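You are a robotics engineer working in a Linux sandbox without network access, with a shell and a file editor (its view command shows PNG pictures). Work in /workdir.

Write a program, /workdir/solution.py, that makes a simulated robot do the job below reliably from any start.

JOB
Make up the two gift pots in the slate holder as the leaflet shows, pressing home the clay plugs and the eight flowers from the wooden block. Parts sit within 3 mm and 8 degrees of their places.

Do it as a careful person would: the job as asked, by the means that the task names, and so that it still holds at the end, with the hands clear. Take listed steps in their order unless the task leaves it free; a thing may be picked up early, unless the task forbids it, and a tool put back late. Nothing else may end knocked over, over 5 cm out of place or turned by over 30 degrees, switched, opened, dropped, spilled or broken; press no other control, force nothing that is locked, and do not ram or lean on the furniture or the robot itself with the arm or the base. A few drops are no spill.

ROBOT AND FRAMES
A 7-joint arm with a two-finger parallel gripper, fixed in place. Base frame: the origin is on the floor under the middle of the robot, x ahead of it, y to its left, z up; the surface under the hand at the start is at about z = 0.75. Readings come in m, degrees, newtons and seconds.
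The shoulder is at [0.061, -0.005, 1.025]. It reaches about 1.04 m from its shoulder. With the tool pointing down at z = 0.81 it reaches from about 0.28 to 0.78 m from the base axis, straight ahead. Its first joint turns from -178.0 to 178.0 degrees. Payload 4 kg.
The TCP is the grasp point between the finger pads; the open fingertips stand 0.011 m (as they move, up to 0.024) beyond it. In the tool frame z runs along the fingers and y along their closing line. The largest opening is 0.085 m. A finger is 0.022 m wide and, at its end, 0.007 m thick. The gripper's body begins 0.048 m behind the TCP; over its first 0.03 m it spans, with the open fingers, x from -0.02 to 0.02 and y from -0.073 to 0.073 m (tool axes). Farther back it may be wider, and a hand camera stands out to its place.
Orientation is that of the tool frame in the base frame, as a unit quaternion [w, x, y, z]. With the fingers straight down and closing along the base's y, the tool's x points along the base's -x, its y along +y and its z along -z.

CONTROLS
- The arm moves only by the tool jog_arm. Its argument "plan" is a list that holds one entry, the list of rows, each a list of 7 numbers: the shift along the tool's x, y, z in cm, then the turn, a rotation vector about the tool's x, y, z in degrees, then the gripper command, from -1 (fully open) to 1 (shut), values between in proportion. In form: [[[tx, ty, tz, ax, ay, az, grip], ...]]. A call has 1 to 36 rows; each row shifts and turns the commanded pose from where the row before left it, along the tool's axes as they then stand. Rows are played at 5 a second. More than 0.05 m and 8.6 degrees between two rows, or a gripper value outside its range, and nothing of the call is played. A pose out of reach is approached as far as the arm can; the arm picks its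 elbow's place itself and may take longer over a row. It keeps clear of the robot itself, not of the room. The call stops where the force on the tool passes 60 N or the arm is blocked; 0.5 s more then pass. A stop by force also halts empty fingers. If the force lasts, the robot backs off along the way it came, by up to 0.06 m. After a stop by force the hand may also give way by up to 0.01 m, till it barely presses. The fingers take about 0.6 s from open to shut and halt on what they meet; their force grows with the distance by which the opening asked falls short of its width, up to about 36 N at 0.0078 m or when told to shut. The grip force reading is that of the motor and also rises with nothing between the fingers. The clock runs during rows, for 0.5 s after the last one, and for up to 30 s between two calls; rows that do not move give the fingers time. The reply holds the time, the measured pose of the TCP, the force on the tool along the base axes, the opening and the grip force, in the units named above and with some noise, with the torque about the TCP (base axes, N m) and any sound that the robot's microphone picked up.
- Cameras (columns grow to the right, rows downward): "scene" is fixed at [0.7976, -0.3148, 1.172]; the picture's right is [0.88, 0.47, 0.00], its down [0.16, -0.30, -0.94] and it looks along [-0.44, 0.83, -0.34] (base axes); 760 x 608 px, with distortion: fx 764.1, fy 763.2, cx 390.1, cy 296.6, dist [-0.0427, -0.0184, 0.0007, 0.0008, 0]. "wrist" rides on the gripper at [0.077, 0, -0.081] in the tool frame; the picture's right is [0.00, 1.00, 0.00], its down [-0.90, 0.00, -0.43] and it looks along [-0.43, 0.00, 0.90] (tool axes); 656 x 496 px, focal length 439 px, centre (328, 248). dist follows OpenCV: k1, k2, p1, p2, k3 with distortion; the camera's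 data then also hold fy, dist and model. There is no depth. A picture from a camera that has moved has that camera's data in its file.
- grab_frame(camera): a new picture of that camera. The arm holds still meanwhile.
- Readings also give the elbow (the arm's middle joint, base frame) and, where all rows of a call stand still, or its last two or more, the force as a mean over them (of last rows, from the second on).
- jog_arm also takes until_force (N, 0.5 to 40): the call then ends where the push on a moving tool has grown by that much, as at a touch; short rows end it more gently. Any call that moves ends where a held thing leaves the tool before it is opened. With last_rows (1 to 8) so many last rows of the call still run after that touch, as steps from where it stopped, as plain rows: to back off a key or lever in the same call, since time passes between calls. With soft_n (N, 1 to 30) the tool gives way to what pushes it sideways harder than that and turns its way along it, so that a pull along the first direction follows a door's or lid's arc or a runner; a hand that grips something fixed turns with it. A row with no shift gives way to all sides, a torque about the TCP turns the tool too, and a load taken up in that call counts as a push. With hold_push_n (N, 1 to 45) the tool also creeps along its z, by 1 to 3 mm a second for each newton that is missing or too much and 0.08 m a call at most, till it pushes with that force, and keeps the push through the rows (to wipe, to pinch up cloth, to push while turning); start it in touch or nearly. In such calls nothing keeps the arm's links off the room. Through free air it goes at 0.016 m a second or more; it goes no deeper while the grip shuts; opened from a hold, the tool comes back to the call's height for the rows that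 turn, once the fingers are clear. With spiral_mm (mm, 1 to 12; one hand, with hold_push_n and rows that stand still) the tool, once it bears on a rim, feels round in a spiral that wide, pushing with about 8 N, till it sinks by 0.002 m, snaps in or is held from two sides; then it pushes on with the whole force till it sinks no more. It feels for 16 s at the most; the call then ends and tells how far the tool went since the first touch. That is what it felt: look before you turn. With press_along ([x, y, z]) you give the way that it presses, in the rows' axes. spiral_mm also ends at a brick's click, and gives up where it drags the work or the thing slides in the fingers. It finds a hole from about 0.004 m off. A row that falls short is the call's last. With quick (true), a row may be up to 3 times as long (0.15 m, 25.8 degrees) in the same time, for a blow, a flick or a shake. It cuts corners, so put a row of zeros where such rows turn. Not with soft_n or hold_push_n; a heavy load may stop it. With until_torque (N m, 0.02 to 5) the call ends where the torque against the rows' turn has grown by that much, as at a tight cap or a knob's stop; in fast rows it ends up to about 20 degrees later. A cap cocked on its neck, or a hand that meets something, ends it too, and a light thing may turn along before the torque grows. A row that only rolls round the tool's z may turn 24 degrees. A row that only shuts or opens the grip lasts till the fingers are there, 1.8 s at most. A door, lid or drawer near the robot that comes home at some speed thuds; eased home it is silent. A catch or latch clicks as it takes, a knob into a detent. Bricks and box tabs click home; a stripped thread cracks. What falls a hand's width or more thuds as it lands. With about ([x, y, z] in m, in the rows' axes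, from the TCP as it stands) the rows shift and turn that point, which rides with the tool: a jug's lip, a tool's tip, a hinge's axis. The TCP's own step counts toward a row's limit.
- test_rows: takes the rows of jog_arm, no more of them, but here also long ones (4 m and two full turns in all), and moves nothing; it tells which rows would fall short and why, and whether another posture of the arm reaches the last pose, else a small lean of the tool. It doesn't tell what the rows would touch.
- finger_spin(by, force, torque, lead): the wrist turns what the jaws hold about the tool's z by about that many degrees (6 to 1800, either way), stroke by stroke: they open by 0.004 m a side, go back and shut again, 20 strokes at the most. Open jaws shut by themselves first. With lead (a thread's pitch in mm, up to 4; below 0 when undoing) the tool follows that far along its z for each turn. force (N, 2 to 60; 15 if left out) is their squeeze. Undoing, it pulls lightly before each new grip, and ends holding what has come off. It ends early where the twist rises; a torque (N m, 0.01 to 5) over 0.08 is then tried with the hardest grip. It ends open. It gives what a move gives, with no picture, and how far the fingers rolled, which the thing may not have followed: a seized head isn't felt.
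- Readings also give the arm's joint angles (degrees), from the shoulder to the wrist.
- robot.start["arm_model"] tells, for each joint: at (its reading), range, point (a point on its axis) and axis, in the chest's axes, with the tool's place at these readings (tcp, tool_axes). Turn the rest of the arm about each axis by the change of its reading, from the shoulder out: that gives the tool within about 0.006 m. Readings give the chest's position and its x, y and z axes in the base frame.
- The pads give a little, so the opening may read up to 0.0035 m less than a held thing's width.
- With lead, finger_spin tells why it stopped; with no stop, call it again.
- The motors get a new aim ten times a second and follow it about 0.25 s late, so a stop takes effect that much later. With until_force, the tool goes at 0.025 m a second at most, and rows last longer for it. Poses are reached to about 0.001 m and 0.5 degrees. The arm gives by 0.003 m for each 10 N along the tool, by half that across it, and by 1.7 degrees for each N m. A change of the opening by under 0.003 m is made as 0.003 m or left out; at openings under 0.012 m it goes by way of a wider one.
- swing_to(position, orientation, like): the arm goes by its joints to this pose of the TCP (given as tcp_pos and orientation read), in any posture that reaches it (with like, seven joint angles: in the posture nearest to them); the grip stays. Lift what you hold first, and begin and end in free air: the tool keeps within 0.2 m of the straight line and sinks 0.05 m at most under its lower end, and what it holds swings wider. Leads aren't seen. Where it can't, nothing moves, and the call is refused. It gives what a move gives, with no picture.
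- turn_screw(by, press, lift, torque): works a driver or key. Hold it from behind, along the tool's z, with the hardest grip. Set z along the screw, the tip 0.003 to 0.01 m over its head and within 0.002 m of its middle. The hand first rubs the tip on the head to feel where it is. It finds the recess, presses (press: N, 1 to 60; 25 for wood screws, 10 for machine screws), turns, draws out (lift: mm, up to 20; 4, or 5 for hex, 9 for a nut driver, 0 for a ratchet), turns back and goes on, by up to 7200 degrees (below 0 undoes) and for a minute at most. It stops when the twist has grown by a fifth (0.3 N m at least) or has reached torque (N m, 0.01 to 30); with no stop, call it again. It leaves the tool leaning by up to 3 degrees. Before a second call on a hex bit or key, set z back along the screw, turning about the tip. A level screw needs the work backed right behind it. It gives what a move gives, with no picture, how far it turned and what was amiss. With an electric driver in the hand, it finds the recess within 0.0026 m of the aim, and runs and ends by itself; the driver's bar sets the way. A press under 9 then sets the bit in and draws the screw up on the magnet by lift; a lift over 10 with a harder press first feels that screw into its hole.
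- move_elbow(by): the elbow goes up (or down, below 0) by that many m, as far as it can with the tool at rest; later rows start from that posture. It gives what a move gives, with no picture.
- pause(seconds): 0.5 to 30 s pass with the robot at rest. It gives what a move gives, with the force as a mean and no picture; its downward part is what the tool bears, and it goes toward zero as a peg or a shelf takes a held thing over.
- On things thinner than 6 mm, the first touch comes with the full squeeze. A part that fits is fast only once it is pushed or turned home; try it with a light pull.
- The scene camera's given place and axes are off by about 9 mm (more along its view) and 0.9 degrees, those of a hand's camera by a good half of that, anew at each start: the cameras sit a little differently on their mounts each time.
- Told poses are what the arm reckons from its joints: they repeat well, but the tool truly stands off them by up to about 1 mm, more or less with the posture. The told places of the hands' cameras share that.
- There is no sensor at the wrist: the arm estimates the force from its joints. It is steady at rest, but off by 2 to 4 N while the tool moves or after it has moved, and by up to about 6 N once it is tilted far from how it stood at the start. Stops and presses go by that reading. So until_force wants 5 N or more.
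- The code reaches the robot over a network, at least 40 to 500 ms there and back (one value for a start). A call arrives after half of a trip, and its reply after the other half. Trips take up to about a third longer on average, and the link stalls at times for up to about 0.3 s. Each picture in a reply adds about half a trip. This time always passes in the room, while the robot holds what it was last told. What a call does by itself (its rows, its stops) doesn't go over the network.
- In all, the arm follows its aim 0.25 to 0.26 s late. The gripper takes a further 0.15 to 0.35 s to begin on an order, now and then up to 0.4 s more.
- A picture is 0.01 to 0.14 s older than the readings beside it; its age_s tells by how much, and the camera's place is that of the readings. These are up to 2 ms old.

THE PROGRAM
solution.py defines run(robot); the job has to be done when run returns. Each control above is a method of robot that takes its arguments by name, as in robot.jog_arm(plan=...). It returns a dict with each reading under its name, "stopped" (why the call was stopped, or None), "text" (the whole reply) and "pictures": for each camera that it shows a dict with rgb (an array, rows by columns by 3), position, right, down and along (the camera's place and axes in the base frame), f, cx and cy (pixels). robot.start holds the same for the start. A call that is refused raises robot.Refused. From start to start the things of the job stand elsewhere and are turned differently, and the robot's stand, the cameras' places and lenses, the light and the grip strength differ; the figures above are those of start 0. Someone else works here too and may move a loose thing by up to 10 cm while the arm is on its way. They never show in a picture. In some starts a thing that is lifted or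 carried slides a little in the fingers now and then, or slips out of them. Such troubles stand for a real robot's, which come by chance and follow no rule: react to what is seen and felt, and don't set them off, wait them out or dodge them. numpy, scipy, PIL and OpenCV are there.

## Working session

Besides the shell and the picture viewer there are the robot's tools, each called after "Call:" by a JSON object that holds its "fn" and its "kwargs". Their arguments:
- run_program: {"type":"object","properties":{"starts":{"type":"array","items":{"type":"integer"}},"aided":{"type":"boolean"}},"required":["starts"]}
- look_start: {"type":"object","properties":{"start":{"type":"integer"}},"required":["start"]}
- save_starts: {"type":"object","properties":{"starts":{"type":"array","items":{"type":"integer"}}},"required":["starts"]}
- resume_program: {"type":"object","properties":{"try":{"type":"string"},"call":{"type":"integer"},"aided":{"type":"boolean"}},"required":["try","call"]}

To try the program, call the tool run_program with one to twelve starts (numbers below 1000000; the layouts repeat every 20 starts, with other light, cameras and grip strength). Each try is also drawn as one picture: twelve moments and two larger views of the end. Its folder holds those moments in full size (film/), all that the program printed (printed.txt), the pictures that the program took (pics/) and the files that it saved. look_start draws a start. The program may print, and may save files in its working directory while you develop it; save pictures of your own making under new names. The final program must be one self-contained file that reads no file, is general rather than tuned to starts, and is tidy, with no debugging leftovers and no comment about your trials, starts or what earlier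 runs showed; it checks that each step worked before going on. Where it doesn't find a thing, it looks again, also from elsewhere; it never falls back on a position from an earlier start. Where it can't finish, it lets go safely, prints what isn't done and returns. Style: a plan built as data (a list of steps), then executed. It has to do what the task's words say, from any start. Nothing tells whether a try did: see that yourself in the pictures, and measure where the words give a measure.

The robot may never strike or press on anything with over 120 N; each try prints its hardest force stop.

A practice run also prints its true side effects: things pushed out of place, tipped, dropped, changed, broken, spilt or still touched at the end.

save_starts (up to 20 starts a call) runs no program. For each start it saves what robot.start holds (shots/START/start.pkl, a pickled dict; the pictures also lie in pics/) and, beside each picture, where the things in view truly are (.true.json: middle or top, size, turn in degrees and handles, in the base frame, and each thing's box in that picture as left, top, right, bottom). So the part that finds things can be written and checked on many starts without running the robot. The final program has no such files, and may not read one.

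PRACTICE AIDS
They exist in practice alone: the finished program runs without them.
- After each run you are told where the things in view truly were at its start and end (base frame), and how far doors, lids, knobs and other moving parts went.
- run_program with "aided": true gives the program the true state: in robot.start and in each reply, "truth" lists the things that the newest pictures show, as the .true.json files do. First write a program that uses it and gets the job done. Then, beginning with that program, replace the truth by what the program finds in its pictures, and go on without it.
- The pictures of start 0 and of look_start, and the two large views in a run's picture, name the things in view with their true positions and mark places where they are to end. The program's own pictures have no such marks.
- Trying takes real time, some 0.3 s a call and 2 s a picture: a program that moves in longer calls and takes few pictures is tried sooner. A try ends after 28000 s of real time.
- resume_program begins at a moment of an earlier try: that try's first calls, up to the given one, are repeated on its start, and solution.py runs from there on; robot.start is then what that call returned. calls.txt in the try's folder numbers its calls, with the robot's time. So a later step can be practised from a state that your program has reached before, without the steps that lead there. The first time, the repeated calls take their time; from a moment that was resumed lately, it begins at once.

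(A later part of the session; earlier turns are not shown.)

```bash
cd /workdir; ls; ls runs; wc -l src/*; cat build.py; ls runs/010_start33 runs/010_start33/* | head -60
```

```text
build.py
collect.py
exp.py
lib.py
old
pics
runs
shots
solution.py
src
start0
t_board.py
t_col.py
t_find.py
t_hand.py
t_label.py
t_lie.py
t_mask.py
util.py
v
002_start5
003_start5
004_start13
005_start13
006_start13
007_start20
007_start21
007_start22
007_start23
007_start25
007_start26
007_start27
007_start28
007_start30
007_start32
007_start35
007_start39
008_start40
008_start41
008_start43
008_start45
008_start50
008_start52
008_start55
008_start59
009_start0
010_start33
  258 src/a_geometry.py
  143 src/b_vision.py
  144 src/c_arm.py
  176 src/d_bench.py
  440 src/e_job.py
   34 src/z_debug.py
 1195 total
import sys, glob
final = len(sys.argv) > 1 and sys.argv[1] == 'final'
files = sorted(f for f in glob.glob('src/*.py') if not (final and 'z_debug' in f))
text = ''.join(open(f).read() for f in files)
if final: text = ''.join(l for l in text.splitlines(True) if not l.rstrip().endswith('#DBG'))
elif len(sys.argv) > 1: text += open(sys.argv[1]).read()
open('solution.py', 'w').write(text)
compile(text, 'solution.py', 'exec'); print(len(text.splitlines()), 'lines')
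runs/010_start33/calls.txt
runs/010_start33/debug.txt
runs/010_start33/film.png
runs/010_start33/printed.txt
runs/010_start33/solution.py
runs/010_start33/views.pkl

runs/010_start33:
calls.txt
debug.txt
film
film.png
pics
printed.txt
solution.py
views.pkl

runs/010_start33/film:
00_0s.png
01_42s.png
02_60s.png
03_85s.png
04_110s.png
05_137s.png
06_162s.png
07_201s.png
08_257s.png
09_321s.png
10_378s.png
11_450s.png

runs/010_start33/pics:
000_scene.json
000_scene.png
000_wrist.json
000_wrist.png
004_wrist.json
004_wrist.png
006_wrist.json
006_wrist.png
009_wrist.json
009_wrist.png
012_wrist.json
012_wrist.png
015_wrist.json
015_wrist.png
019_wrist.json
019_wrist.png
029_wrist.json
029_wrist.png
036_wrist.json
036_wrist.png
040_wrist.json
040_wrist.png
050_wrist.json
050_wrist.png
057_wrist.json
057_wrist.png
061_wrist.json
061_wrist.png
```

```bash
cd /workdir; cat src/a_geometry.py src/b_vision.py
```

```text
"""Make up the two gift pots: pots into the holder, plugs into the pots, flowers into the plugs.

Everything is found with the wrist camera, by fitting the edges of simple models to its pictures.
A pose is a 4 x 4 matrix in the base frame; a part's frame has its origin under its foot, z up its axis.
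"""
from dataclasses import dataclass

import cv2
import numpy as np
from scipy.spatial.distance import cdist
from scipy.spatial.transform import Rotation


class Setback(Exception):
    """A step did not go as it should; it may be tried again."""


# ---------------------------------------------------------------- geometry

UP = np.array([0.0, 0.0, 1.0])
inverse = np.linalg.inv
norm = np.linalg.norm


def pose(position=(0, 0, 0), rotation=np.eye(3)):
    T = np.eye(4)
    T[:3, :3], T[:3, 3] = rotation, position
    return T


def turn(axis, degrees):
    """Rotation about a vector, or about the axis 'x', 'y' or 'z'."""
    axis = np.eye(3)["xyz".index(axis)] if isinstance(axis, str) else unit(axis)
    return Rotation.from_rotvec(axis * degrees, degrees=True).as_matrix()


def turned(T, pivot, rotation):
    return pose(pivot, rotation) @ pose(-pivot) @ T


def raised(T, height):
    return pose(height * UP) @ T


def at_height(T, z):
    return raised(T, z - T[2, 3])


def apply(T, points):
    return np.asarray(points) @ T[:3, :3].T + T[:3, 3]


def unit(v):
    return v / (norm(v, axis=-1, keepdims=True) + 1e-12)


def wrap(degrees, period=360):
    return (degrees + period / 2) % period - period / 2


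def bearing(v):
    return np.degrees(np.arctan2(v[1], v[0]))


def angle(a, b):
    return np.degrees(np.arccos(np.clip(unit(a) @ unit(b), -1, 1)))


def yaw_of(T):
    return bearing(T[:3, 0])


def tilt_of(T):
    return angle(T[:3, 2], UP)


def aligning(a, b):
    """The least rotation that brings direction a to direction b."""
    return turn(np.cross(a, b), angle(a, b))


def grid(*axes):
    return np.stack(np.meshgrid(*axes, indexing="ij"), axis=-1).reshape(-1, len(axes)).astype(float)


def span(half, step):
    n = int(round(half / step))
    return np.arange(-n, n + 1) * step


def disc(radius, step):
    points = grid(span(radius, step), span(radius, step), [0])
    return points[norm(points, axis=1) <= 1.01 * radius]


# ---------------------------------------------------------------- shapes
# edges(eye) lists the edge points in sight from eye, each as a position and a tangent.

def circle(centre, radius, n):
    a = np.linspace(0, 2 * np.pi, n, endpoint=False)
    ring = np.c_[np.cos(a), np.sin(a), 0 * a]
    return np.c_[np.add(centre, radius * ring), np.cross(UP, ring)]


def line(a, b, n):
    a, b = np.array(a, float), np.array(b, float)
    return np.c_[a + np.outer((np.arange(n) + 0.5) / n, b - a), np.tile(unit(b - a), (n, 1))]


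class Lathe:
    """A round body given by its profile (radius, height), with marks on its top."""

    def __init__(self, profile, rings, sides, marks=()):
        self.profile, self.rings, self.sides, self.marks = np.array(profile), rings, sides, list(marks)
        self.radius, self.height = self.profile.max(axis=0)
        self.body = np.vstack([circle([0, 0, z], r, 16)[:, :3] for r, z in self.profile])
        solid = np.zeros((700, 400), np.uint8)
        cv2.fillPoly(solid, [np.round(self.profile * 1e4 + [0, 50]).astype(np.int32)], 1)
        self.solid = cv2.erode(solid, np.ones((7, 7))) > 0

    def outline(self, eye):
        parts = [circle([0, 0, self.profile[i, 1]], self.profile[i, 0], n) for i, n in self.rings]
        for i, n in self.sides:
            (r0, z0), (r1, z1) = self.profile[i:i + 2]
            grazing = (r0 + (r1 - r0) / (z1 - z0) * (eye[2] - z0)) / (norm(eye[:2]) + 1e-9)
            for side in (1, -1) if abs(grazing) < 1 else ():
                a = np.arctan2(eye[1], eye[0]) + side * np.arccos(grazing)
                c, s = np.cos(a), np.sin(a)
                parts.append(line([r0 * c, r0 * s, z0], [r1 * c, r1 * s, z1], n))
        E = np.vstack(parts)
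        rays = E[:, None, :3] + unit(eye - E[:, :3])[:, None] * np.arange(0.001, 0.07, 0.002)[:, None]
        r = np.clip(np.hypot(rays[..., 0], rays[..., 1]) * 1e4, 0, 399).astype(int)
        z = np.clip(rays[..., 2] * 1e4 + 50, 0, 699).astype(int)
        return E[~self.solid[z, r].any(axis=1)]

    def edges(self, eye):
        return np.vstack([self.outline(eye)] + (self.marks if eye[2] > self.height + 0.02 else []))

    def resting(self, tilt):
        """Its pose when it rests at this tilt with its middle over the origin."""
        R = turn("y", tilt)
        return pose([-R[0, 2] * self.height / 2, 0, -(self.profile @ [-abs(R[2, 0]), R[2, 2]]).min()], R)


class Slab:
    """A box, with marks on or over its top."""

    def __init__(self, length, width, height, marks=()):
        self.size, self.height, self.marks = np.array([length, width, height]), height, list(marks)
        self.body = grid(np.linspace(-0.5, 0.5, 18), np.linspace(-0.5, 0.5, 12), [1]) * self.size

    def edges(self, eye):
        x, y, h = self.size * [0.5, 0.5, 1]
        corners = np.array([[-x, -y, h], [x, -y, h], [x, y, h], [-x, y, h]])
        parts = list(self.marks)
        for a, b in zip(corners, np.roll(corners, -1, axis=0)):
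            n = int(30 * norm(b - a) / (x + y))
            parts.append(line(a, b, n))
            if np.cross(b - a, UP) @ (eye - a) > 0:
                parts.append(line(a - h * UP, b - h * UP, n // 2))
        return np.vstack(parts)

    outline = edges


class Sprig:
    """A thin stem with a round head; head is the height of the head's middle."""

    def __init__(self, height, head, radius):
        self.height, self.head, self.radius = height, head, radius
        ball = unit(grid(*[(-1, 0, 1)] * 3)) * [radius, radius, height - head]
        self.body = np.vstack([ball + head * UP, line([0, 0, 0], head * UP, 8)[:, :3]])

    def edges(self, eye):
        side, neck = unit(np.cross(UP, eye)), 2 * self.head - self.height
        stem = [line(s * side + 0.002 * UP, s * side + (neck - 0.002) * UP, 24) for s in (0.00125, -0.00125)]
        across = np.array([side, unit(np.cross(eye - self.head * UP, side)), [0, 0, 0]])
        across *= [self.radius, self.radius, self.height - self.head]
        ring = circle([0, 0, 0], 1, 20)
        return np.vstack(stem + [np.c_[ring[:, :3] @ across + self.head * UP, unit(ring[:, 3:] @ across)]])

    outline = edges

    def resting(self, tilt):
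        """Its pose when it lies with its head over the origin."""
        R = turn("y", tilt)
        return pose([-R[0, 2] * self.head, 0, 0.001], R)


class Pads:
    """The finger pads of the open gripper, in the tool frame."""

    height = 0

    def edges(self, eye):
        x, w, tip, root = 0.011, 0.04255, 0.0114, -0.0262
        parts = []
        for s in (1, -1):
            parts += [line([x, s * (w + t), tip - 0.004], [x, s * (w + t), root + 0.001], 24) for t in (0.00133, 0.0064)]
            parts += [line([x, s * (w + 0.0023), root], [x, s * (w + 0.0054), root], 8),
                      line([x - 0.003, s * w, tip], [0.004 - x, s * w, tip], 16),
                      line([-x, s * w, tip - 0.005], [-x, s * w, root + 0.002], 24)]
        return np.vstack(parts)


def middle(shape, T):
    return apply(T, [0, 0, shape.height / 2])


# ---------------------------------------------------------------- the parts

TABLE_TOP, BOARD_TOP = 0.75, 0.759
SOCKETS = {"left": np.array([-0.052, 0, 0.01]), "right": np.array([0.052, 0, 0.01])}  # their floors, in the holder
HOLES = {name: turn("z", a) @ [r, 0, 0.0567] for name, r, a in (
    ("front", 0.015, -90), ("back right", 0.015, 30), ("back left", 0.015, 150), ("middle", 0, 0))}  # in a plug
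RACK = grid((-0.03, 0.03), (-0.075, -0.025, 0.025, 0.075), [0.005])  # where the stems end in the block
PLUG_SEAT = 0.0055  # from a pot's foot to the foot of its plug
PLANTED_DEPTH = 0.0145

PADS = Pads()
BOARD = Slab(0.7, 0.34, 0.009)
POT = Lathe([(0, 0), (0.0182, 0), (0.0275, 0.0395), (0.031, 0.0395), (0.0317, 0.0537), (0.0291, 0.0537),
             (0.0255, 0.0395), (0.0165, 0.003), (0, 0.003)],
            rings=[(1, 30), (3, 40), (4, 48), (5, 48)], sides=[(1, 8), (3, 3)])
PLUG = Lathe([(0, 0), (0.015, 0), (0.0244, 0.033), (0.0244, 0.0567), (0, 0.0567)],
             rings=[(1, 24), (3, 60)], sides=[(1, 7), (2, 5)],
             marks=[circle(hole, r, 12) for hole in HOLES.values() for r in (0.0032, 0.0019)])
PLUG_TOP = Lathe(PLUG.profile, rings=[(3, 60)], sides=[], marks=PLUG.marks)  # what shows of a plug in its pot


def holder_shape(filled=()):
    """The holder: an empty socket shows its edge, a filled one the rim of its pot."""
    return Slab(0.21, 0.084, 0.03, [circle(floor + POT.height * UP, POT.radius, 36) if side in filled else
                                    circle(floor + 0.0188 * UP, 0.024, 36) for side, floor in SOCKETS.items()])


@dataclass(eq=False)
class Part:
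    name: str
    shape: object
    colour: tuple  # against the grey board, as logarithms: brightness, red to green, blue to green; leeway of brightness
    width: float = 0  # the opening of the jaws that hold it
    waist: float = 0  # the height at which it is held
    lies_at: float = 0  # its tilt when it lies on its side


HOLDER = Part("slate holder", holder_shape(), (-0.55, -0.08, 0.08, 0.5))
BLOCK = Part("flower block", Slab(0.104, 0.2, 0.025), (-0.33, 0.27, -0.4, 0.9))
WHITE_POT = Part("white pot", POT, (-0.1, -0.01, -0.04, 1.3), 0.063, 0.0466, 72)
BLUE_POT = Part("blue pot", POT, (-1.3, -0.69, 0.61, 1.6), 0.063, 0.0466, 72)
GREEN_PLUG = Part("green plug", PLUG, (-0.87, -0.39, -0.63, 1.2), 0.049, 0.05, 74)
BROWN_PLUG = Part("brown plug", PLUG, (-0.8, 0.32, -0.38, 0.9), 0.049, 0.05, 74)
BUNNY_TAIL = Part("bunny tail", Sprig(0.073, 0.0615, 0.007), (-0.68, 0.57, -0.06, 1.2), 0.0133, 0.0615, 85)
STATICE = Part("statice sprig", Sprig(0.068, 0.06, 0.008), (-0.63, 0.35, 0.69, 1.2), 0.015, 0.06, 84)
STRAW_FLOWER = Part("straw flower", Sprig(0.101, 0.09, 0.011), (-0.29, 0.2, -1.03, 1.2), 0.021, 0.09, 84)
COTTON_BOLL = Part("cotton boll", Sprig(0.102, 0.091, 0.011), (0.3, 0.0, -0.06, 0.7), 0.021, 0.091, 84)
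FLOWERS = (BUNNY_TAIL, STATICE, STRAW_FLOWER, COTTON_BOLL)
STEM_COLOUR = (-0.8, -0.07, -0.59, 1.8)


# ---------------------------------------------------------------- pictures

TOLD_MOUNT = pose([0.0767, 0, -0.0813], turn("y", -25.59) @ turn("z", 90))  # the wrist camera in the tool frame
STANDING = (0.004, 0.004, 0.002, 0.003, 0.003, 0.1)  # how far a fit may move a pose: x, y, z, and turns about them
LOOSE = (0.004, 0.004, 0.003, 0.08, 0.08, 0.2)


def sample(image, uv):
    flat = np.asarray(uv, np.float32).reshape(-1, 2)
    padded = np.zeros((len(flat) // 1024 * 1024 + 1024, 2), np.float32)
    padded[:len(flat)] = np.clip(flat, -9, 9999)
    values = cv2.remap(image, padded.reshape(-1, 1024, 2), None, cv2.INTER_LINEAR)
    return values.reshape(len(padded), -1)[:len(flat)].reshape(np.shape(uv)[:-1] + image.shape[2:])


class View:
    """A picture of the wrist camera, with the place it was taken from."""

    def __init__(self, picture, mount):
        told = pose(picture["position"], np.column_stack([picture[k] for k in ("right", "down", "along")]))
        self.tool = told @ inverse(TOLD_MOUNT)
        self.camera = self.tool @ mount
        self.f, self.centre = picture["f"], np.array([picture["cx"], picture["cy"]]) - 0.5
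        self.rgb = np.float32(picture["rgb"])
        self.smooth = cv2.GaussianBlur(self.rgb, (0, 0), 1.0)
        self.tone = cv2.GaussianBlur(np.sqrt(self.rgb), (0, 0), 0.7)
        self.clear = np.pad(np.ones(np.array(self.rgb.shape[:2]) - 8, np.uint8), 4)
        self.grains = {}

    def hide(self, points):
        """Take no more notice of the pixels that these points enclose."""
        cv2.fillConvexPoly(self.clear, cv2.convexHull(self.project(points).astype(np.int32)), 0)
        self.grains = {}

    def project(self, points):
        q = (points - self.camera[:3, 3]) @ self.camera[:3, :3]
        return q[..., :2] / np.maximum(q[..., 2:], 1e-3) * self.f + self.centre

    def ray(self, uv):
        return self.camera[:3, :3] @ unit(np.r_[uv - self.centre, self.f])

    def shows(self, uv):
        return sample(self.clear, uv) > 0

    def eye(self, T):
        return apply(inverse(T), self.camera[:3, 3])

    def trace(self, edges, T):
        """Edge points of a shape at pose T: their places, their pixels and their normals in the picture."""
        P = apply(T, edges[:, :3])
        uv = self.project(P)
        t = unit(self.project(P + 1e-4 * edges[:, 3:] @ T[:3, :3].T) - uv)
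        return P, uv, np.c_[t[:, 1], -t[:, 0]]

    def grain(self, blur):
        """For each pixel the direction of its edge (as a doubled angle), and whether the pixel counts."""
        if blur not in self.grains:
            gx, gy = (cv2.Sobel(self.tone, -1, *d, scale=1 / 8) for d in ((1, 0), (0, 1)))
            xx, yy, xy = (gx * gx).sum(axis=2), (gy * gy).sum(axis=2), (gx * gy).sum(axis=2)
            field = cv2.GaussianBlur(np.dstack([xx - yy, 2 * xy]) / (xx + yy + 0.03)[..., None], (0, 0), blur)
            self.grains[blur] = np.dstack([field * self.clear[..., None], self.clear])
        return self.grains[blur]

    def roughness(self):
        light = cv2.GaussianBlur(self.tone.sum(axis=2), (0, 0), 1.2)
        slope = np.hypot(cv2.Sobel(light, -1, 1, 0), cv2.Sobel(light, -1, 0, 1)) / (light + 1)
        return cv2.GaussianBlur(np.minimum(slope, 0.1), (0, 0), 4)

    def nearest_edges(self, uv, normals, reach):
        """How many pixels along each normal the next edge lies, and whether there is one."""
        s = np.arange(-reach - 1, reach + 1.01, 0.5)
        cuts = uv[:, None] + s[:, None] * normals[:, None]
        along = normals[:, None, ::-1] * [-1, 1]
        tones = sum(sample(self.tone, cuts + k * along) for k in (-1.5, 0, 1.5)) / 3
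        g = norm(tones[:, 2:] - tones[:, :-2], axis=2)
        a, b, c, s = g[:, :-2], g[:, 1:-1], g[:, 2:], s[2:-2]
        merit = np.where((b >= a) & (b >= c) & (b > 0.12), np.minimum(b, 1) * np.exp(-(s / reach) ** 2), 0)
        best = np.arange(len(uv)), merit.argmax(axis=1)
        offset = s[best[1]] + 0.25 * (a - c)[best] / np.minimum((a - 2 * b + c)[best], -1e-6)
        return offset, (merit[best] > 0) & self.shows(uv)


def scores(shape, T, shifts, views, blur, coarse=False):
    """How well the pictures' edges follow the shape's (1 at best), for each shift of pose T."""
    total, count, whole = 0, 0, 0
    for view in views:
        P, uv, n = view.trace(shape.outline(view.eye(T))[::2] if coarse else shape.edges(view.eye(T)), T)
        weight = 1 / np.exp(-cdist(uv, uv, "sqeuclidean") / 16).sum(axis=1)
        axes = view.camera[:3, :3]
        q = np.float32((P - view.camera[:3, 3]) @ axes) + np.float32(shifts @ axes)[:, None]
        seen = sample(view.grain(blur), q[..., :2] * (view.f / q[..., 2:]) + np.float32(view.centre))
        total += seen[..., 0] @ (weight * (n[:, 0] ** 2 - n[:, 1] ** 2)) + seen[..., 1] @ (weight * 2 * n[:, 0] * n[:, 1])
        count += seen[..., 2] @ weight
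        whole = max(whole, weight.sum())
    return total / np.maximum(count, 0.6 * whole)


def best_near(shape, T, shifts, spins, views, blur, axis=UP, coarse=False):
    """The best scoring pose among the shifts of T and its spins about the shape's middle."""
    tries = [turned(T, middle(shape, T), turn(axis, spin)) for spin in spins]
    s = np.array([scores(shape, S, shifts, views, blur, coarse) for S in tries])
    i, j = np.unravel_index(s.argmax(), s.shape)
    return pose(shifts[j]) @ tries[i], s.max()


def fit(shape, T, views, slack, reaches=(5, 4, 3, 2, 2)):
    """Draw the shape's edges onto those of the pictures. Gives the pose and its score."""
    slack, moved = np.array(slack), np.zeros(6)
    for reach in reaches:
        J, r = [], []
        for view in views:
            P, uv, n = view.trace(shape.edges(view.eye(T)), T)
            offset, found = view.nearest_edges(uv, n, reach)
            slope = np.stack([((view.project(P + 1e-4 * e) - uv) * n).sum(axis=1) * 1e4 for e in np.eye(3)], axis=1)
            J.append(np.c_[slope, np.cross(P - T[:3, 3], slope)][found] * slack)
            r.append(offset[found])
        J, r, step = np.vstack(J), np.concatenate(r), np.zeros(6)
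        for _ in range(8):
            w = 1 / (1 + ((r - J @ step) / max(0.5, reach / 4)) ** 2)
            step = np.linalg.solve(J.T * w @ J + 4 * np.eye(6), J.T @ (w * r) - 4 * moved)
        moved += step
        shift, spin = np.split(step * slack, 2)
        T = pose(T[:3, 3] + shift, Rotation.from_rotvec(spin).as_matrix() @ T[:3, :3])
    return T, scores(shape, T, np.zeros((1, 3)), views, 0.5)[0]


def true_mount(picture):
    """Where the camera really sits on the hand, from how it sees the open fingers; and the fit's score."""
    view, T = View(picture, TOLD_MOUNT), np.eye(4)
    view.camera = TOLD_MOUNT
    for half, step, blur in ((0.02, 0.001, 3), (0.001, 0.00025, 1)):
        T, _ = best_near(PADS, T, grid(*[span(half, step)] * 3), [0], [view], blur)
    T, score = fit(PADS, T, [view], [0.01] * 6, (5, 4, 3, 2, 2, 1.5))
    return inverse(T) @ TOLD_MOUNT, score


def lettering(view, holder):
    """How brightly a line of text stands out on the side of the holder that faces its -y."""
    face = apply(holder, grid(span(0.018, 0.001), [-0.042], np.arange(1, 30) / 1000)).reshape(-1, 29, 3)
    light = np.log(sample(view.rgb, view.project(face)).mean(axis=2) + 4)
    return np.median(light[:, 10:20].max(axis=1) - np.maximum(light[:, :10].min(axis=1), light[:, 20:].min(axis=1)))
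```

```bash
cd /workdir; cat src/c_arm.py src/d_bench.py
```

```text
# ---------------------------------------------------------------- the arm

SHOULDER = np.array([0.06, 0.0, 1.025])
UPPER_ARM, FOREARM, HAND_LENGTH = 0.4208, 0.3143, 0.3095
OPEN = 0.085
HAND_BOXES = [grid(*sides) for sides in (
    [(-0.02, 0.02), (-0.073, 0.073), (-0.1, -0.048)], [(-0.058, 0.04), (-0.04, 0.04), (-0.3, -0.08)],
    [(0.04, 0.1), (-0.025, 0.025), (-0.13, -0.077)], [(0.03, 0.082), (-0.048, 0.048), (-0.17, -0.133)])]


def fingertip(width):
    """How far the fingers reach beyond the TCP at this opening."""
    return np.sqrt(0.057 ** 2 - (width / 2 - 0.0062) ** 2) - 0.0325


def finger_boxes(width):
    w, tip = width / 2, fingertip(width)
    links = [(0.0115, (w, w + 0.008), (tip - 0.039, tip)), (0.009, (w, w + 0.015), (tip - 0.04, tip - 0.017)),
             (0.016, (w + 0.002, w + 0.022), (-0.055, tip - 0.038)), (0.014, (w, w + 0.036), (-0.06, tip - 0.046))]
    return [grid((-x, x), np.multiply(y, side), z) for x, y, z in links for side in (1, -1)]


def hand_down(heading, tilt=0):
    """Fingers down, the camera looking toward heading; with a tilt it looks more steeply down."""
    return turn("z", heading) @ np.diag([-1.0, 1.0, -1.0]) @ turn("y", tilt)


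def holding(point, rotation, width, depth):
    """The tool pose that has this point between the pads, that deep behind the fingertips."""
    return pose(point - rotation[:, 2] * (fingertip(width) - depth), rotation)


def backed(T, distance):
    return T @ pose([0, 0, -distance])


def azimuth(T):
    return bearing(T[:3, 3] - SHOULDER)


def roll_of(T):
    """About the angle of the last joint at this tool pose."""
    return wrap(bearing(T[:3, 1]) + 90 - azimuth(T))


def within_reach(T):
    wrist = apply(T, [0, 0, -HAND_LENGTH]) - SHOULDER
    d = norm(wrist)
    if not (0.28 < d < 0.722 and norm(wrist[:2]) > 0.15 and abs(roll_of(T)) < 145):
        return False
    bend = np.degrees(np.arccos((d ** 2 + FOREARM ** 2 - UPPER_ARM ** 2) / (2 * d * FOREARM)))
    return angle(turn(np.cross(UP, wrist), bend) @ wrist, T[:3, 2]) < 110


def clearance(T, width, obstacles):
    """The least distance between the hand at pose T and the obstacle points."""
    q = apply(inverse(T), obstacles[norm(obstacles[:, :2] - T[:2, 3], axis=1) < 0.25])
    boxes = finger_boxes(width) + HAND_BOXES
    gaps = [norm(q - np.clip(q, box.min(axis=0), box.max(axis=0)), axis=1).min(initial=1) for box in boxes]
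    return min(*gaps, apply(T, np.vstack(boxes[2:]))[:, 2].min() - BOARD_TOP)


class Arm:
    """Moves the tool between poses, works the fingers and takes pictures."""

    def __init__(self, robot):
        self.robot, self.grip, self.mount = robot, -1.0, TOLD_MOUNT
        self.read(robot.start)

    def read(self, reply):
        w, x, y, z = reply["orientation"]
        self.at = pose(reply["tcp_pos"], Rotation.from_quat([x, y, z, w]).as_matrix())
        self.reply, self.width = reply, reply["gripper_width"]
        self.push = reply.get("mean force", reply["wrist_force"])[2]
        self.snapped = "snap" in reply["text"] or "click" in reply["text"]
        debug_reply(self)  #DBG

    def rows(self, start, goal, step):
        """Rows along the straight line, turning the way that the last joint allows."""
        shift = goal[:3, 3] - start[:3, 3]
        swing = roll_of(goal) - roll_of(start) + wrap(azimuth(goal) - azimuth(start))
        lean = Rotation.from_matrix((turn("z", swing) @ start[:3, :3]).T @ goal[:3, :3]).as_rotvec(degrees=True)
        n = int(np.ceil(max(1, norm(shift) / step - 1e-6, (abs(swing) + norm(lean)) / 8)))
        path = [pose(start[:3, 3] + s * shift, turn("z", s * swing) @ start[:3, :3] @ turn(lean, s * norm(lean)))
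                for s in np.linspace(0, 1, n + 1)]
        steps = [inverse(a) @ b for a, b in zip(path, path[1:])]
        return [np.r_[S[:3, 3] * 100, Rotation.from_matrix(S[:3, :3]).as_rotvec(degrees=True), self.grip].tolist()
                for S in steps]

    def move(self, *goals, step=0.035, **options):
        """Go through the goals. False if the arm was stopped on the way."""
        rows = [row for a, b in zip((self.at,) + goals, goals) for row in self.rows(a, b, step)]
        for i in range(0, len(rows), 36):
            self.read(self.robot.jog_arm(plan=[rows[i:i + 36]], **options))
            if self.reply["stopped"]:
                return False
        return True

    def feel_toward(self, goal, force):
        """Go gently toward the goal, stopping at a touch. Gives the distance that is left."""
        self.move(goal, step=0.004, until_force=force)
        return norm(self.at[:3, 3] - goal[:3, 3])

    def open_to(self, width):
        self.grip = float(np.clip(1 - 2 * width / OPEN, -1, 1))
        self.move(self.at)

    def wait(self):
        self.move(self.at, self.at, self.at)

    def picture(self):
        reply = self.robot.grab_frame(camera="wrist")
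        debug_picture(self, reply)  #DBG
        return reply["pictures"]["wrist"]

    def look(self):
        view = View(self.picture(), self.mount)
        for box in finger_boxes(self.width):
            view.hide(apply(view.tool, box))
        return view

    def calibrate(self):
        """Find the camera's true mount, turning the hand till the fingers stand out well."""
        picture = self.robot.start["pictures"]["wrist"]
        for _ in range(5):
            self.mount, score = true_mount(picture)
            debug("mount", score, self.mount[:3, 3] - TOLD_MOUNT[:3, 3])  #DBG
            if score > 0.6:
                return
            self.move(turned(self.at, self.at[:3, 3], turn("z", -np.sign(roll_of(self.at)) * 40)))
            picture = self.picture()
        raise Setback("the camera does not show the fingers")

    def raise_elbow(self, goal):
        """If the elbow stands out sideways, swing to the goal with the elbow up."""
        if abs(self.reply["joint angles"][2]) > 45:
            x, y, z, w = Rotation.from_matrix(goal[:3, :3]).as_quat().tolist()
            like = [float(azimuth(goal)), 15, 0, 60, 0, 90, 0]
            try:
                self.read(self.robot.swing_to(position=goal[:3, 3].tolist(), orientation=[w, x, y, z], like=like))
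            except self.robot.Refused:
                self.read(self.robot.move_elbow(by=0.2))


# ---------------------------------------------------------------- what lies where

SURE = 0.55  # the score from which a fit is believed


class Bench:
    """What is known of the things on the table, and how to find them in pictures."""

    def __init__(self):
        self.board, self.grey = None, None
        self.poses = {}  # the holder, the block, pots, plugs, and flowers that have fallen
        self.seated = {}  # pot or plug: side of the holder
        self.rack = {}  # hole of the block: flower
        self.planted = {}  # (plug, hole): flower

    def shape_of(self, part):
        if part is HOLDER:
            return holder_shape(self.seated.values())
        return PLUG_TOP if part.shape is PLUG and part in self.seated else part.shape

    def in_rack(self, hole):
        return self.poses[BLOCK] @ pose(RACK[hole])

    def in_plug(self, plug, hole):
        return pose(apply(self.poses[plug], HOLES[hole]) - PLANTED_DEPTH * UP)

    def bodies(self, without=None):
        """Points on each thing."""
        things = [(part, T) for part, T in self.poses.items() if part is not without]
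        things += [(flower, self.in_rack(hole)) for hole, flower in self.rack.items()]
        things += [(flower, self.in_plug(*place)) for place, flower in self.planted.items()]
        return [apply(T, part.shape.body) for part, T in things]

    def obstacles(self, without=None):
        """The things, and a funnel round the board beyond which the leaflet and other things stand."""
        x, y, _ = BOARD.size / 2
        behind = [(s, y + 0.02 + h / 2, h) for s, h in grid(span(0.46, 0.02), np.arange(0, 0.28, 0.02))]
        beside = [(side * (x + 0.08 + h / 2), s, h) for side, s, h in grid((1, -1), span(y, 0.02), np.arange(0, 0.15, 0.02))]
        return np.vstack(self.bodies(without) + [apply(self.board, behind + beside)])

    def highest_between(self, a, b):
        points = np.vstack(self.bodies() + [[[*a[:2], BOARD_TOP + PLUG.height]]])
        near = cdist(points[:, :2], np.linspace(a[:2], b[:2], 20)).min(axis=1) < 0.14
        return points[near, 2].max()

    def spots(self, step, without=None):
        """A grid over the board and the table round it, each point at the height of what is there."""
        points = apply(self.board, grid(span(0.49, step), span(0.24, step), [0]))
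        slabs = [(part.shape, T) for part, T in self.poses.items() if part in (HOLDER, BLOCK) and part is not without]
        for slab, T in [(BOARD, self.board)] + (slabs if without not in (HOLDER, BLOCK) else []):
            over = (np.abs(apply(inverse(T), points)) < slab.size / 2 + 0.003)[:, :2].all(axis=1)
            points[over, 2] = T[2, 3] + slab.height
        return points

    def mismatch(self, rgb, colour):
        """Under 1 where the pixels may be of this colour."""
        log = np.log((rgb + 4) / (self.grey + 4))
        seen = np.stack([log.mean(axis=-1), log[..., 0] - log[..., 1], log[..., 2] - log[..., 1]], axis=-1)
        leeway = 0.22 + 0.25 * np.hypot(*colour[1:3])
        return norm((seen - colour[:3]) / [colour[3], leeway, leeway], axis=-1)

    def coloured(self, points, colour, views):
        """For each point the share of the views in which it has this colour."""
        shown = np.array([view.shows(view.project(points)) for view in views])
        match = np.array([self.mismatch(sample(view.smooth, view.project(points)), colour) < 1 for view in views])
        return (shown & match).sum(axis=0) / np.maximum(shown.sum(axis=0), 1)

    def has_colour(self, part, T, views):
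        if part in FLOWERS:
            points = apply(T, part.shape.head * UP) + disc(0.004, 0.002)
        else:
            points = apply(T, part.shape.height * 0.8 * UP) + disc(0.012, 0.006)
        return self.coloured(points, part.colour, views).mean()

    def find_board(self, views):
        """The board is the plain rectangle. Its y axis is set to point away from the robot."""
        axis, kernel = span(0.7, 0.005), span(0.45, 0.005)
        centre = np.mean([view.camera[:3, 3] for view in views], axis=0) * [1, 1, 0]
        points = centre + grid(axis, axis, [BOARD_TOP])
        rough = np.min([np.where(v.shows(v.project(points)), sample(v.roughness(), v.project(points)), 1) for v in views], axis=0)
        plain = np.float32(rough < np.sort(rough)[int(BOARD.size[:2].prod() / 2 / 0.005 ** 2)]).reshape(len(axis), -1)
        guesses = []
        for yaw in range(0, 180, 3):
            beyond = (np.abs(grid(kernel, kernel, [0]) @ turn("z", yaw)) - BOARD.size / 2)[:, :2].max(axis=1)
            weights = np.float32(beyond < -0.005) - 2 * (np.abs(beyond - 0.01) < 0.015)
            share = cv2.filter2D(plain, -1, weights.reshape(len(kernel), -1))
            guesses.append((at_height(pose(points[share.argmax()], turn("z", yaw)), TABLE_TOP), share.max()))
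        guesses = [best_near(BOARD, T, disc(0.06, 0.004), span(2, 1), views, 2)[0] for T, _ in best(guesses, 4)]
        (T, score), = best([fit(BOARD, T, views, STANDING) for T in guesses], 1)
        debug("board", T[:3, 3], yaw_of(T), score)  #DBG
        if score < 0.3:
            return False
        away = T[:3, 1] @ (T[:3, 3] - SHOULDER) > 0
        self.board = pose([*T[:2, 3], TABLE_TOP], turn("z", yaw_of(T) + (0 if away else 180)))
        top = apply(self.board, grid(span(0.33, 0.01), span(0.15, 0.01), [BOARD.height]))
        self.grey = np.median(np.vstack([sample(v.rgb, v.project(top))[v.shows(v.project(top))] for v in views]), axis=0)
        return True

    def find(self, part, views):
        """Search the whole bench for a part, standing or lying."""
        shape, spots = self.shape_of(part), self.spots(0.005, part)
        rests = [] if part in FLOWERS else [(np.eye(4), range(0, 180, 5) if isinstance(shape, Slab) else [0])]
        rests += [(shape.resting(part.lies_at), range(0, 360, 12))] if part.lies_at else []
        fits = []
        for rest, spins in rests:
            likely = spots[self.coloured(spots + middle(shape, rest), part.colour, views) > 0.5]
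            tiles, guesses = np.floor(likely[:, :2] / 0.1), []
            for tile in np.unique(tiles, axis=0):
                here = likely[(tiles == tile).all(axis=1)]
                centre = here.mean(axis=0)
                guesses.append(best_near(shape, pose(centre) @ rest, here - centre, spins, views, 2.5, coarse=True))
            fits += [self.closer(part, T, views, 0.006) for T, _ in best(guesses, 8)]
            if any(score > 0.7 for _, score in fits):
                break
        debug("find", part.name, [score for _, score in best(fits, 3)])  #DBG
        return bool(fits) and self.believe(part, *best(fits, 1)[0])

    def closer(self, part, T, views, reach):
        """The best pose of a part within reach of T, and its score."""
        shape, upright = self.shape_of(part), tilt_of(T) < 20
        spins = [0] if upright and shape is POT else span(9, 3)
        T, _ = best_near(shape, T, disc(reach, reach / 6), spins, views, 2, coarse=True)
        T, score = fit(shape, T, views, STANDING if upright else LOOSE)
        if upright and part.shape is PLUG:
            T, _ = best_near(shape, T, disc(0, 1), span(60, 5), views, 1)
            T, score = fit(shape, T, views, STANDING)
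        return T, score * (part is HOLDER or part is BLOCK or part in self.seated or self.has_colour(part, T, views) > 0.5)

    def believe(self, part, T, score):
        """Note a part's pose if its score allows. What sits in the holder moves with it."""
        if score < SURE:
            return False
        if part in (HOLDER, BLOCK) and part in self.poses:
            if abs(wrap(yaw_of(T) - yaw_of(self.poses[part]))) > 90:
                T = T @ pose(rotation=turn("z", 180))
            for other in self.seated if part is HOLDER else ():
                self.poses[other] = T @ inverse(self.poses[HOLDER]) @ self.poses[other]
        self.poses[part] = T
        return True

    def confirm(self, part, view, reach=0.012):
        """Is the part still about where it was? If so its pose is brought up to date."""
        T, score = self.closer(part, self.poses[part], [view], reach)
        debug_fit(self, part, T, score, view)  #DBG
        return self.believe(part, T, score)

    def read_rack(self, view):
        """Note which flower stands in which hole of the block."""
        self.rack = {}
        for hole in range(len(RACK)):
            (flower, share), = best([(f, self.has_colour(f, self.in_rack(hole), [view])) for f in FLOWERS], 1)
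            if share > 0.6:
                self.rack[hole] = flower
        debug("rack", [f.name[:3] for f in self.rack.values()])  #DBG

    def stem_tip(self, view, flower, T):
        """The pixel where the stem of a held flower ends, or None if no stem shows."""
        olive = np.exp(-(self.mismatch(view.smooth, STEM_COLOUR) / 0.55) ** 2).astype(np.float32)
        head, tip = view.project(apply(T, [flower.shape.head * UP, 0 * UP]))
        along = unit(tip - head)
        across, steps = along[::-1] * [-1, 1], np.arange(10, 260)
        offsets = grid(span(6, 2), span(0.2, 0.008))
        tracks = head + steps[:, None] * along + (offsets[:, :1] + offsets[:, 1:] * steps)[..., None] * across
        stem = np.mean([sample(olive, tracks + k * across) for k in (-2, 0, 2)], axis=0)
        flanks = np.minimum(*[sample(olive, tracks + k * across) for k in (-9, 9)])
        sums = np.cumsum(stem - flanks - 0.2, axis=1)
        gain = sums - np.minimum.accumulate(sums[:, :70], axis=1)[:, np.minimum(np.arange(len(steps)), 69)]
        track, end = np.unravel_index(gain.argmax(), gain.shape)
        debug_tip(view, olive, tip, tracks[track, end], gain.max())  #DBG
        return tracks[track, end] + along if gain.max() > 5 else None


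def best(scored, n):
    return sorted(scored, key=lambda pair: -pair[1])[:n]
```

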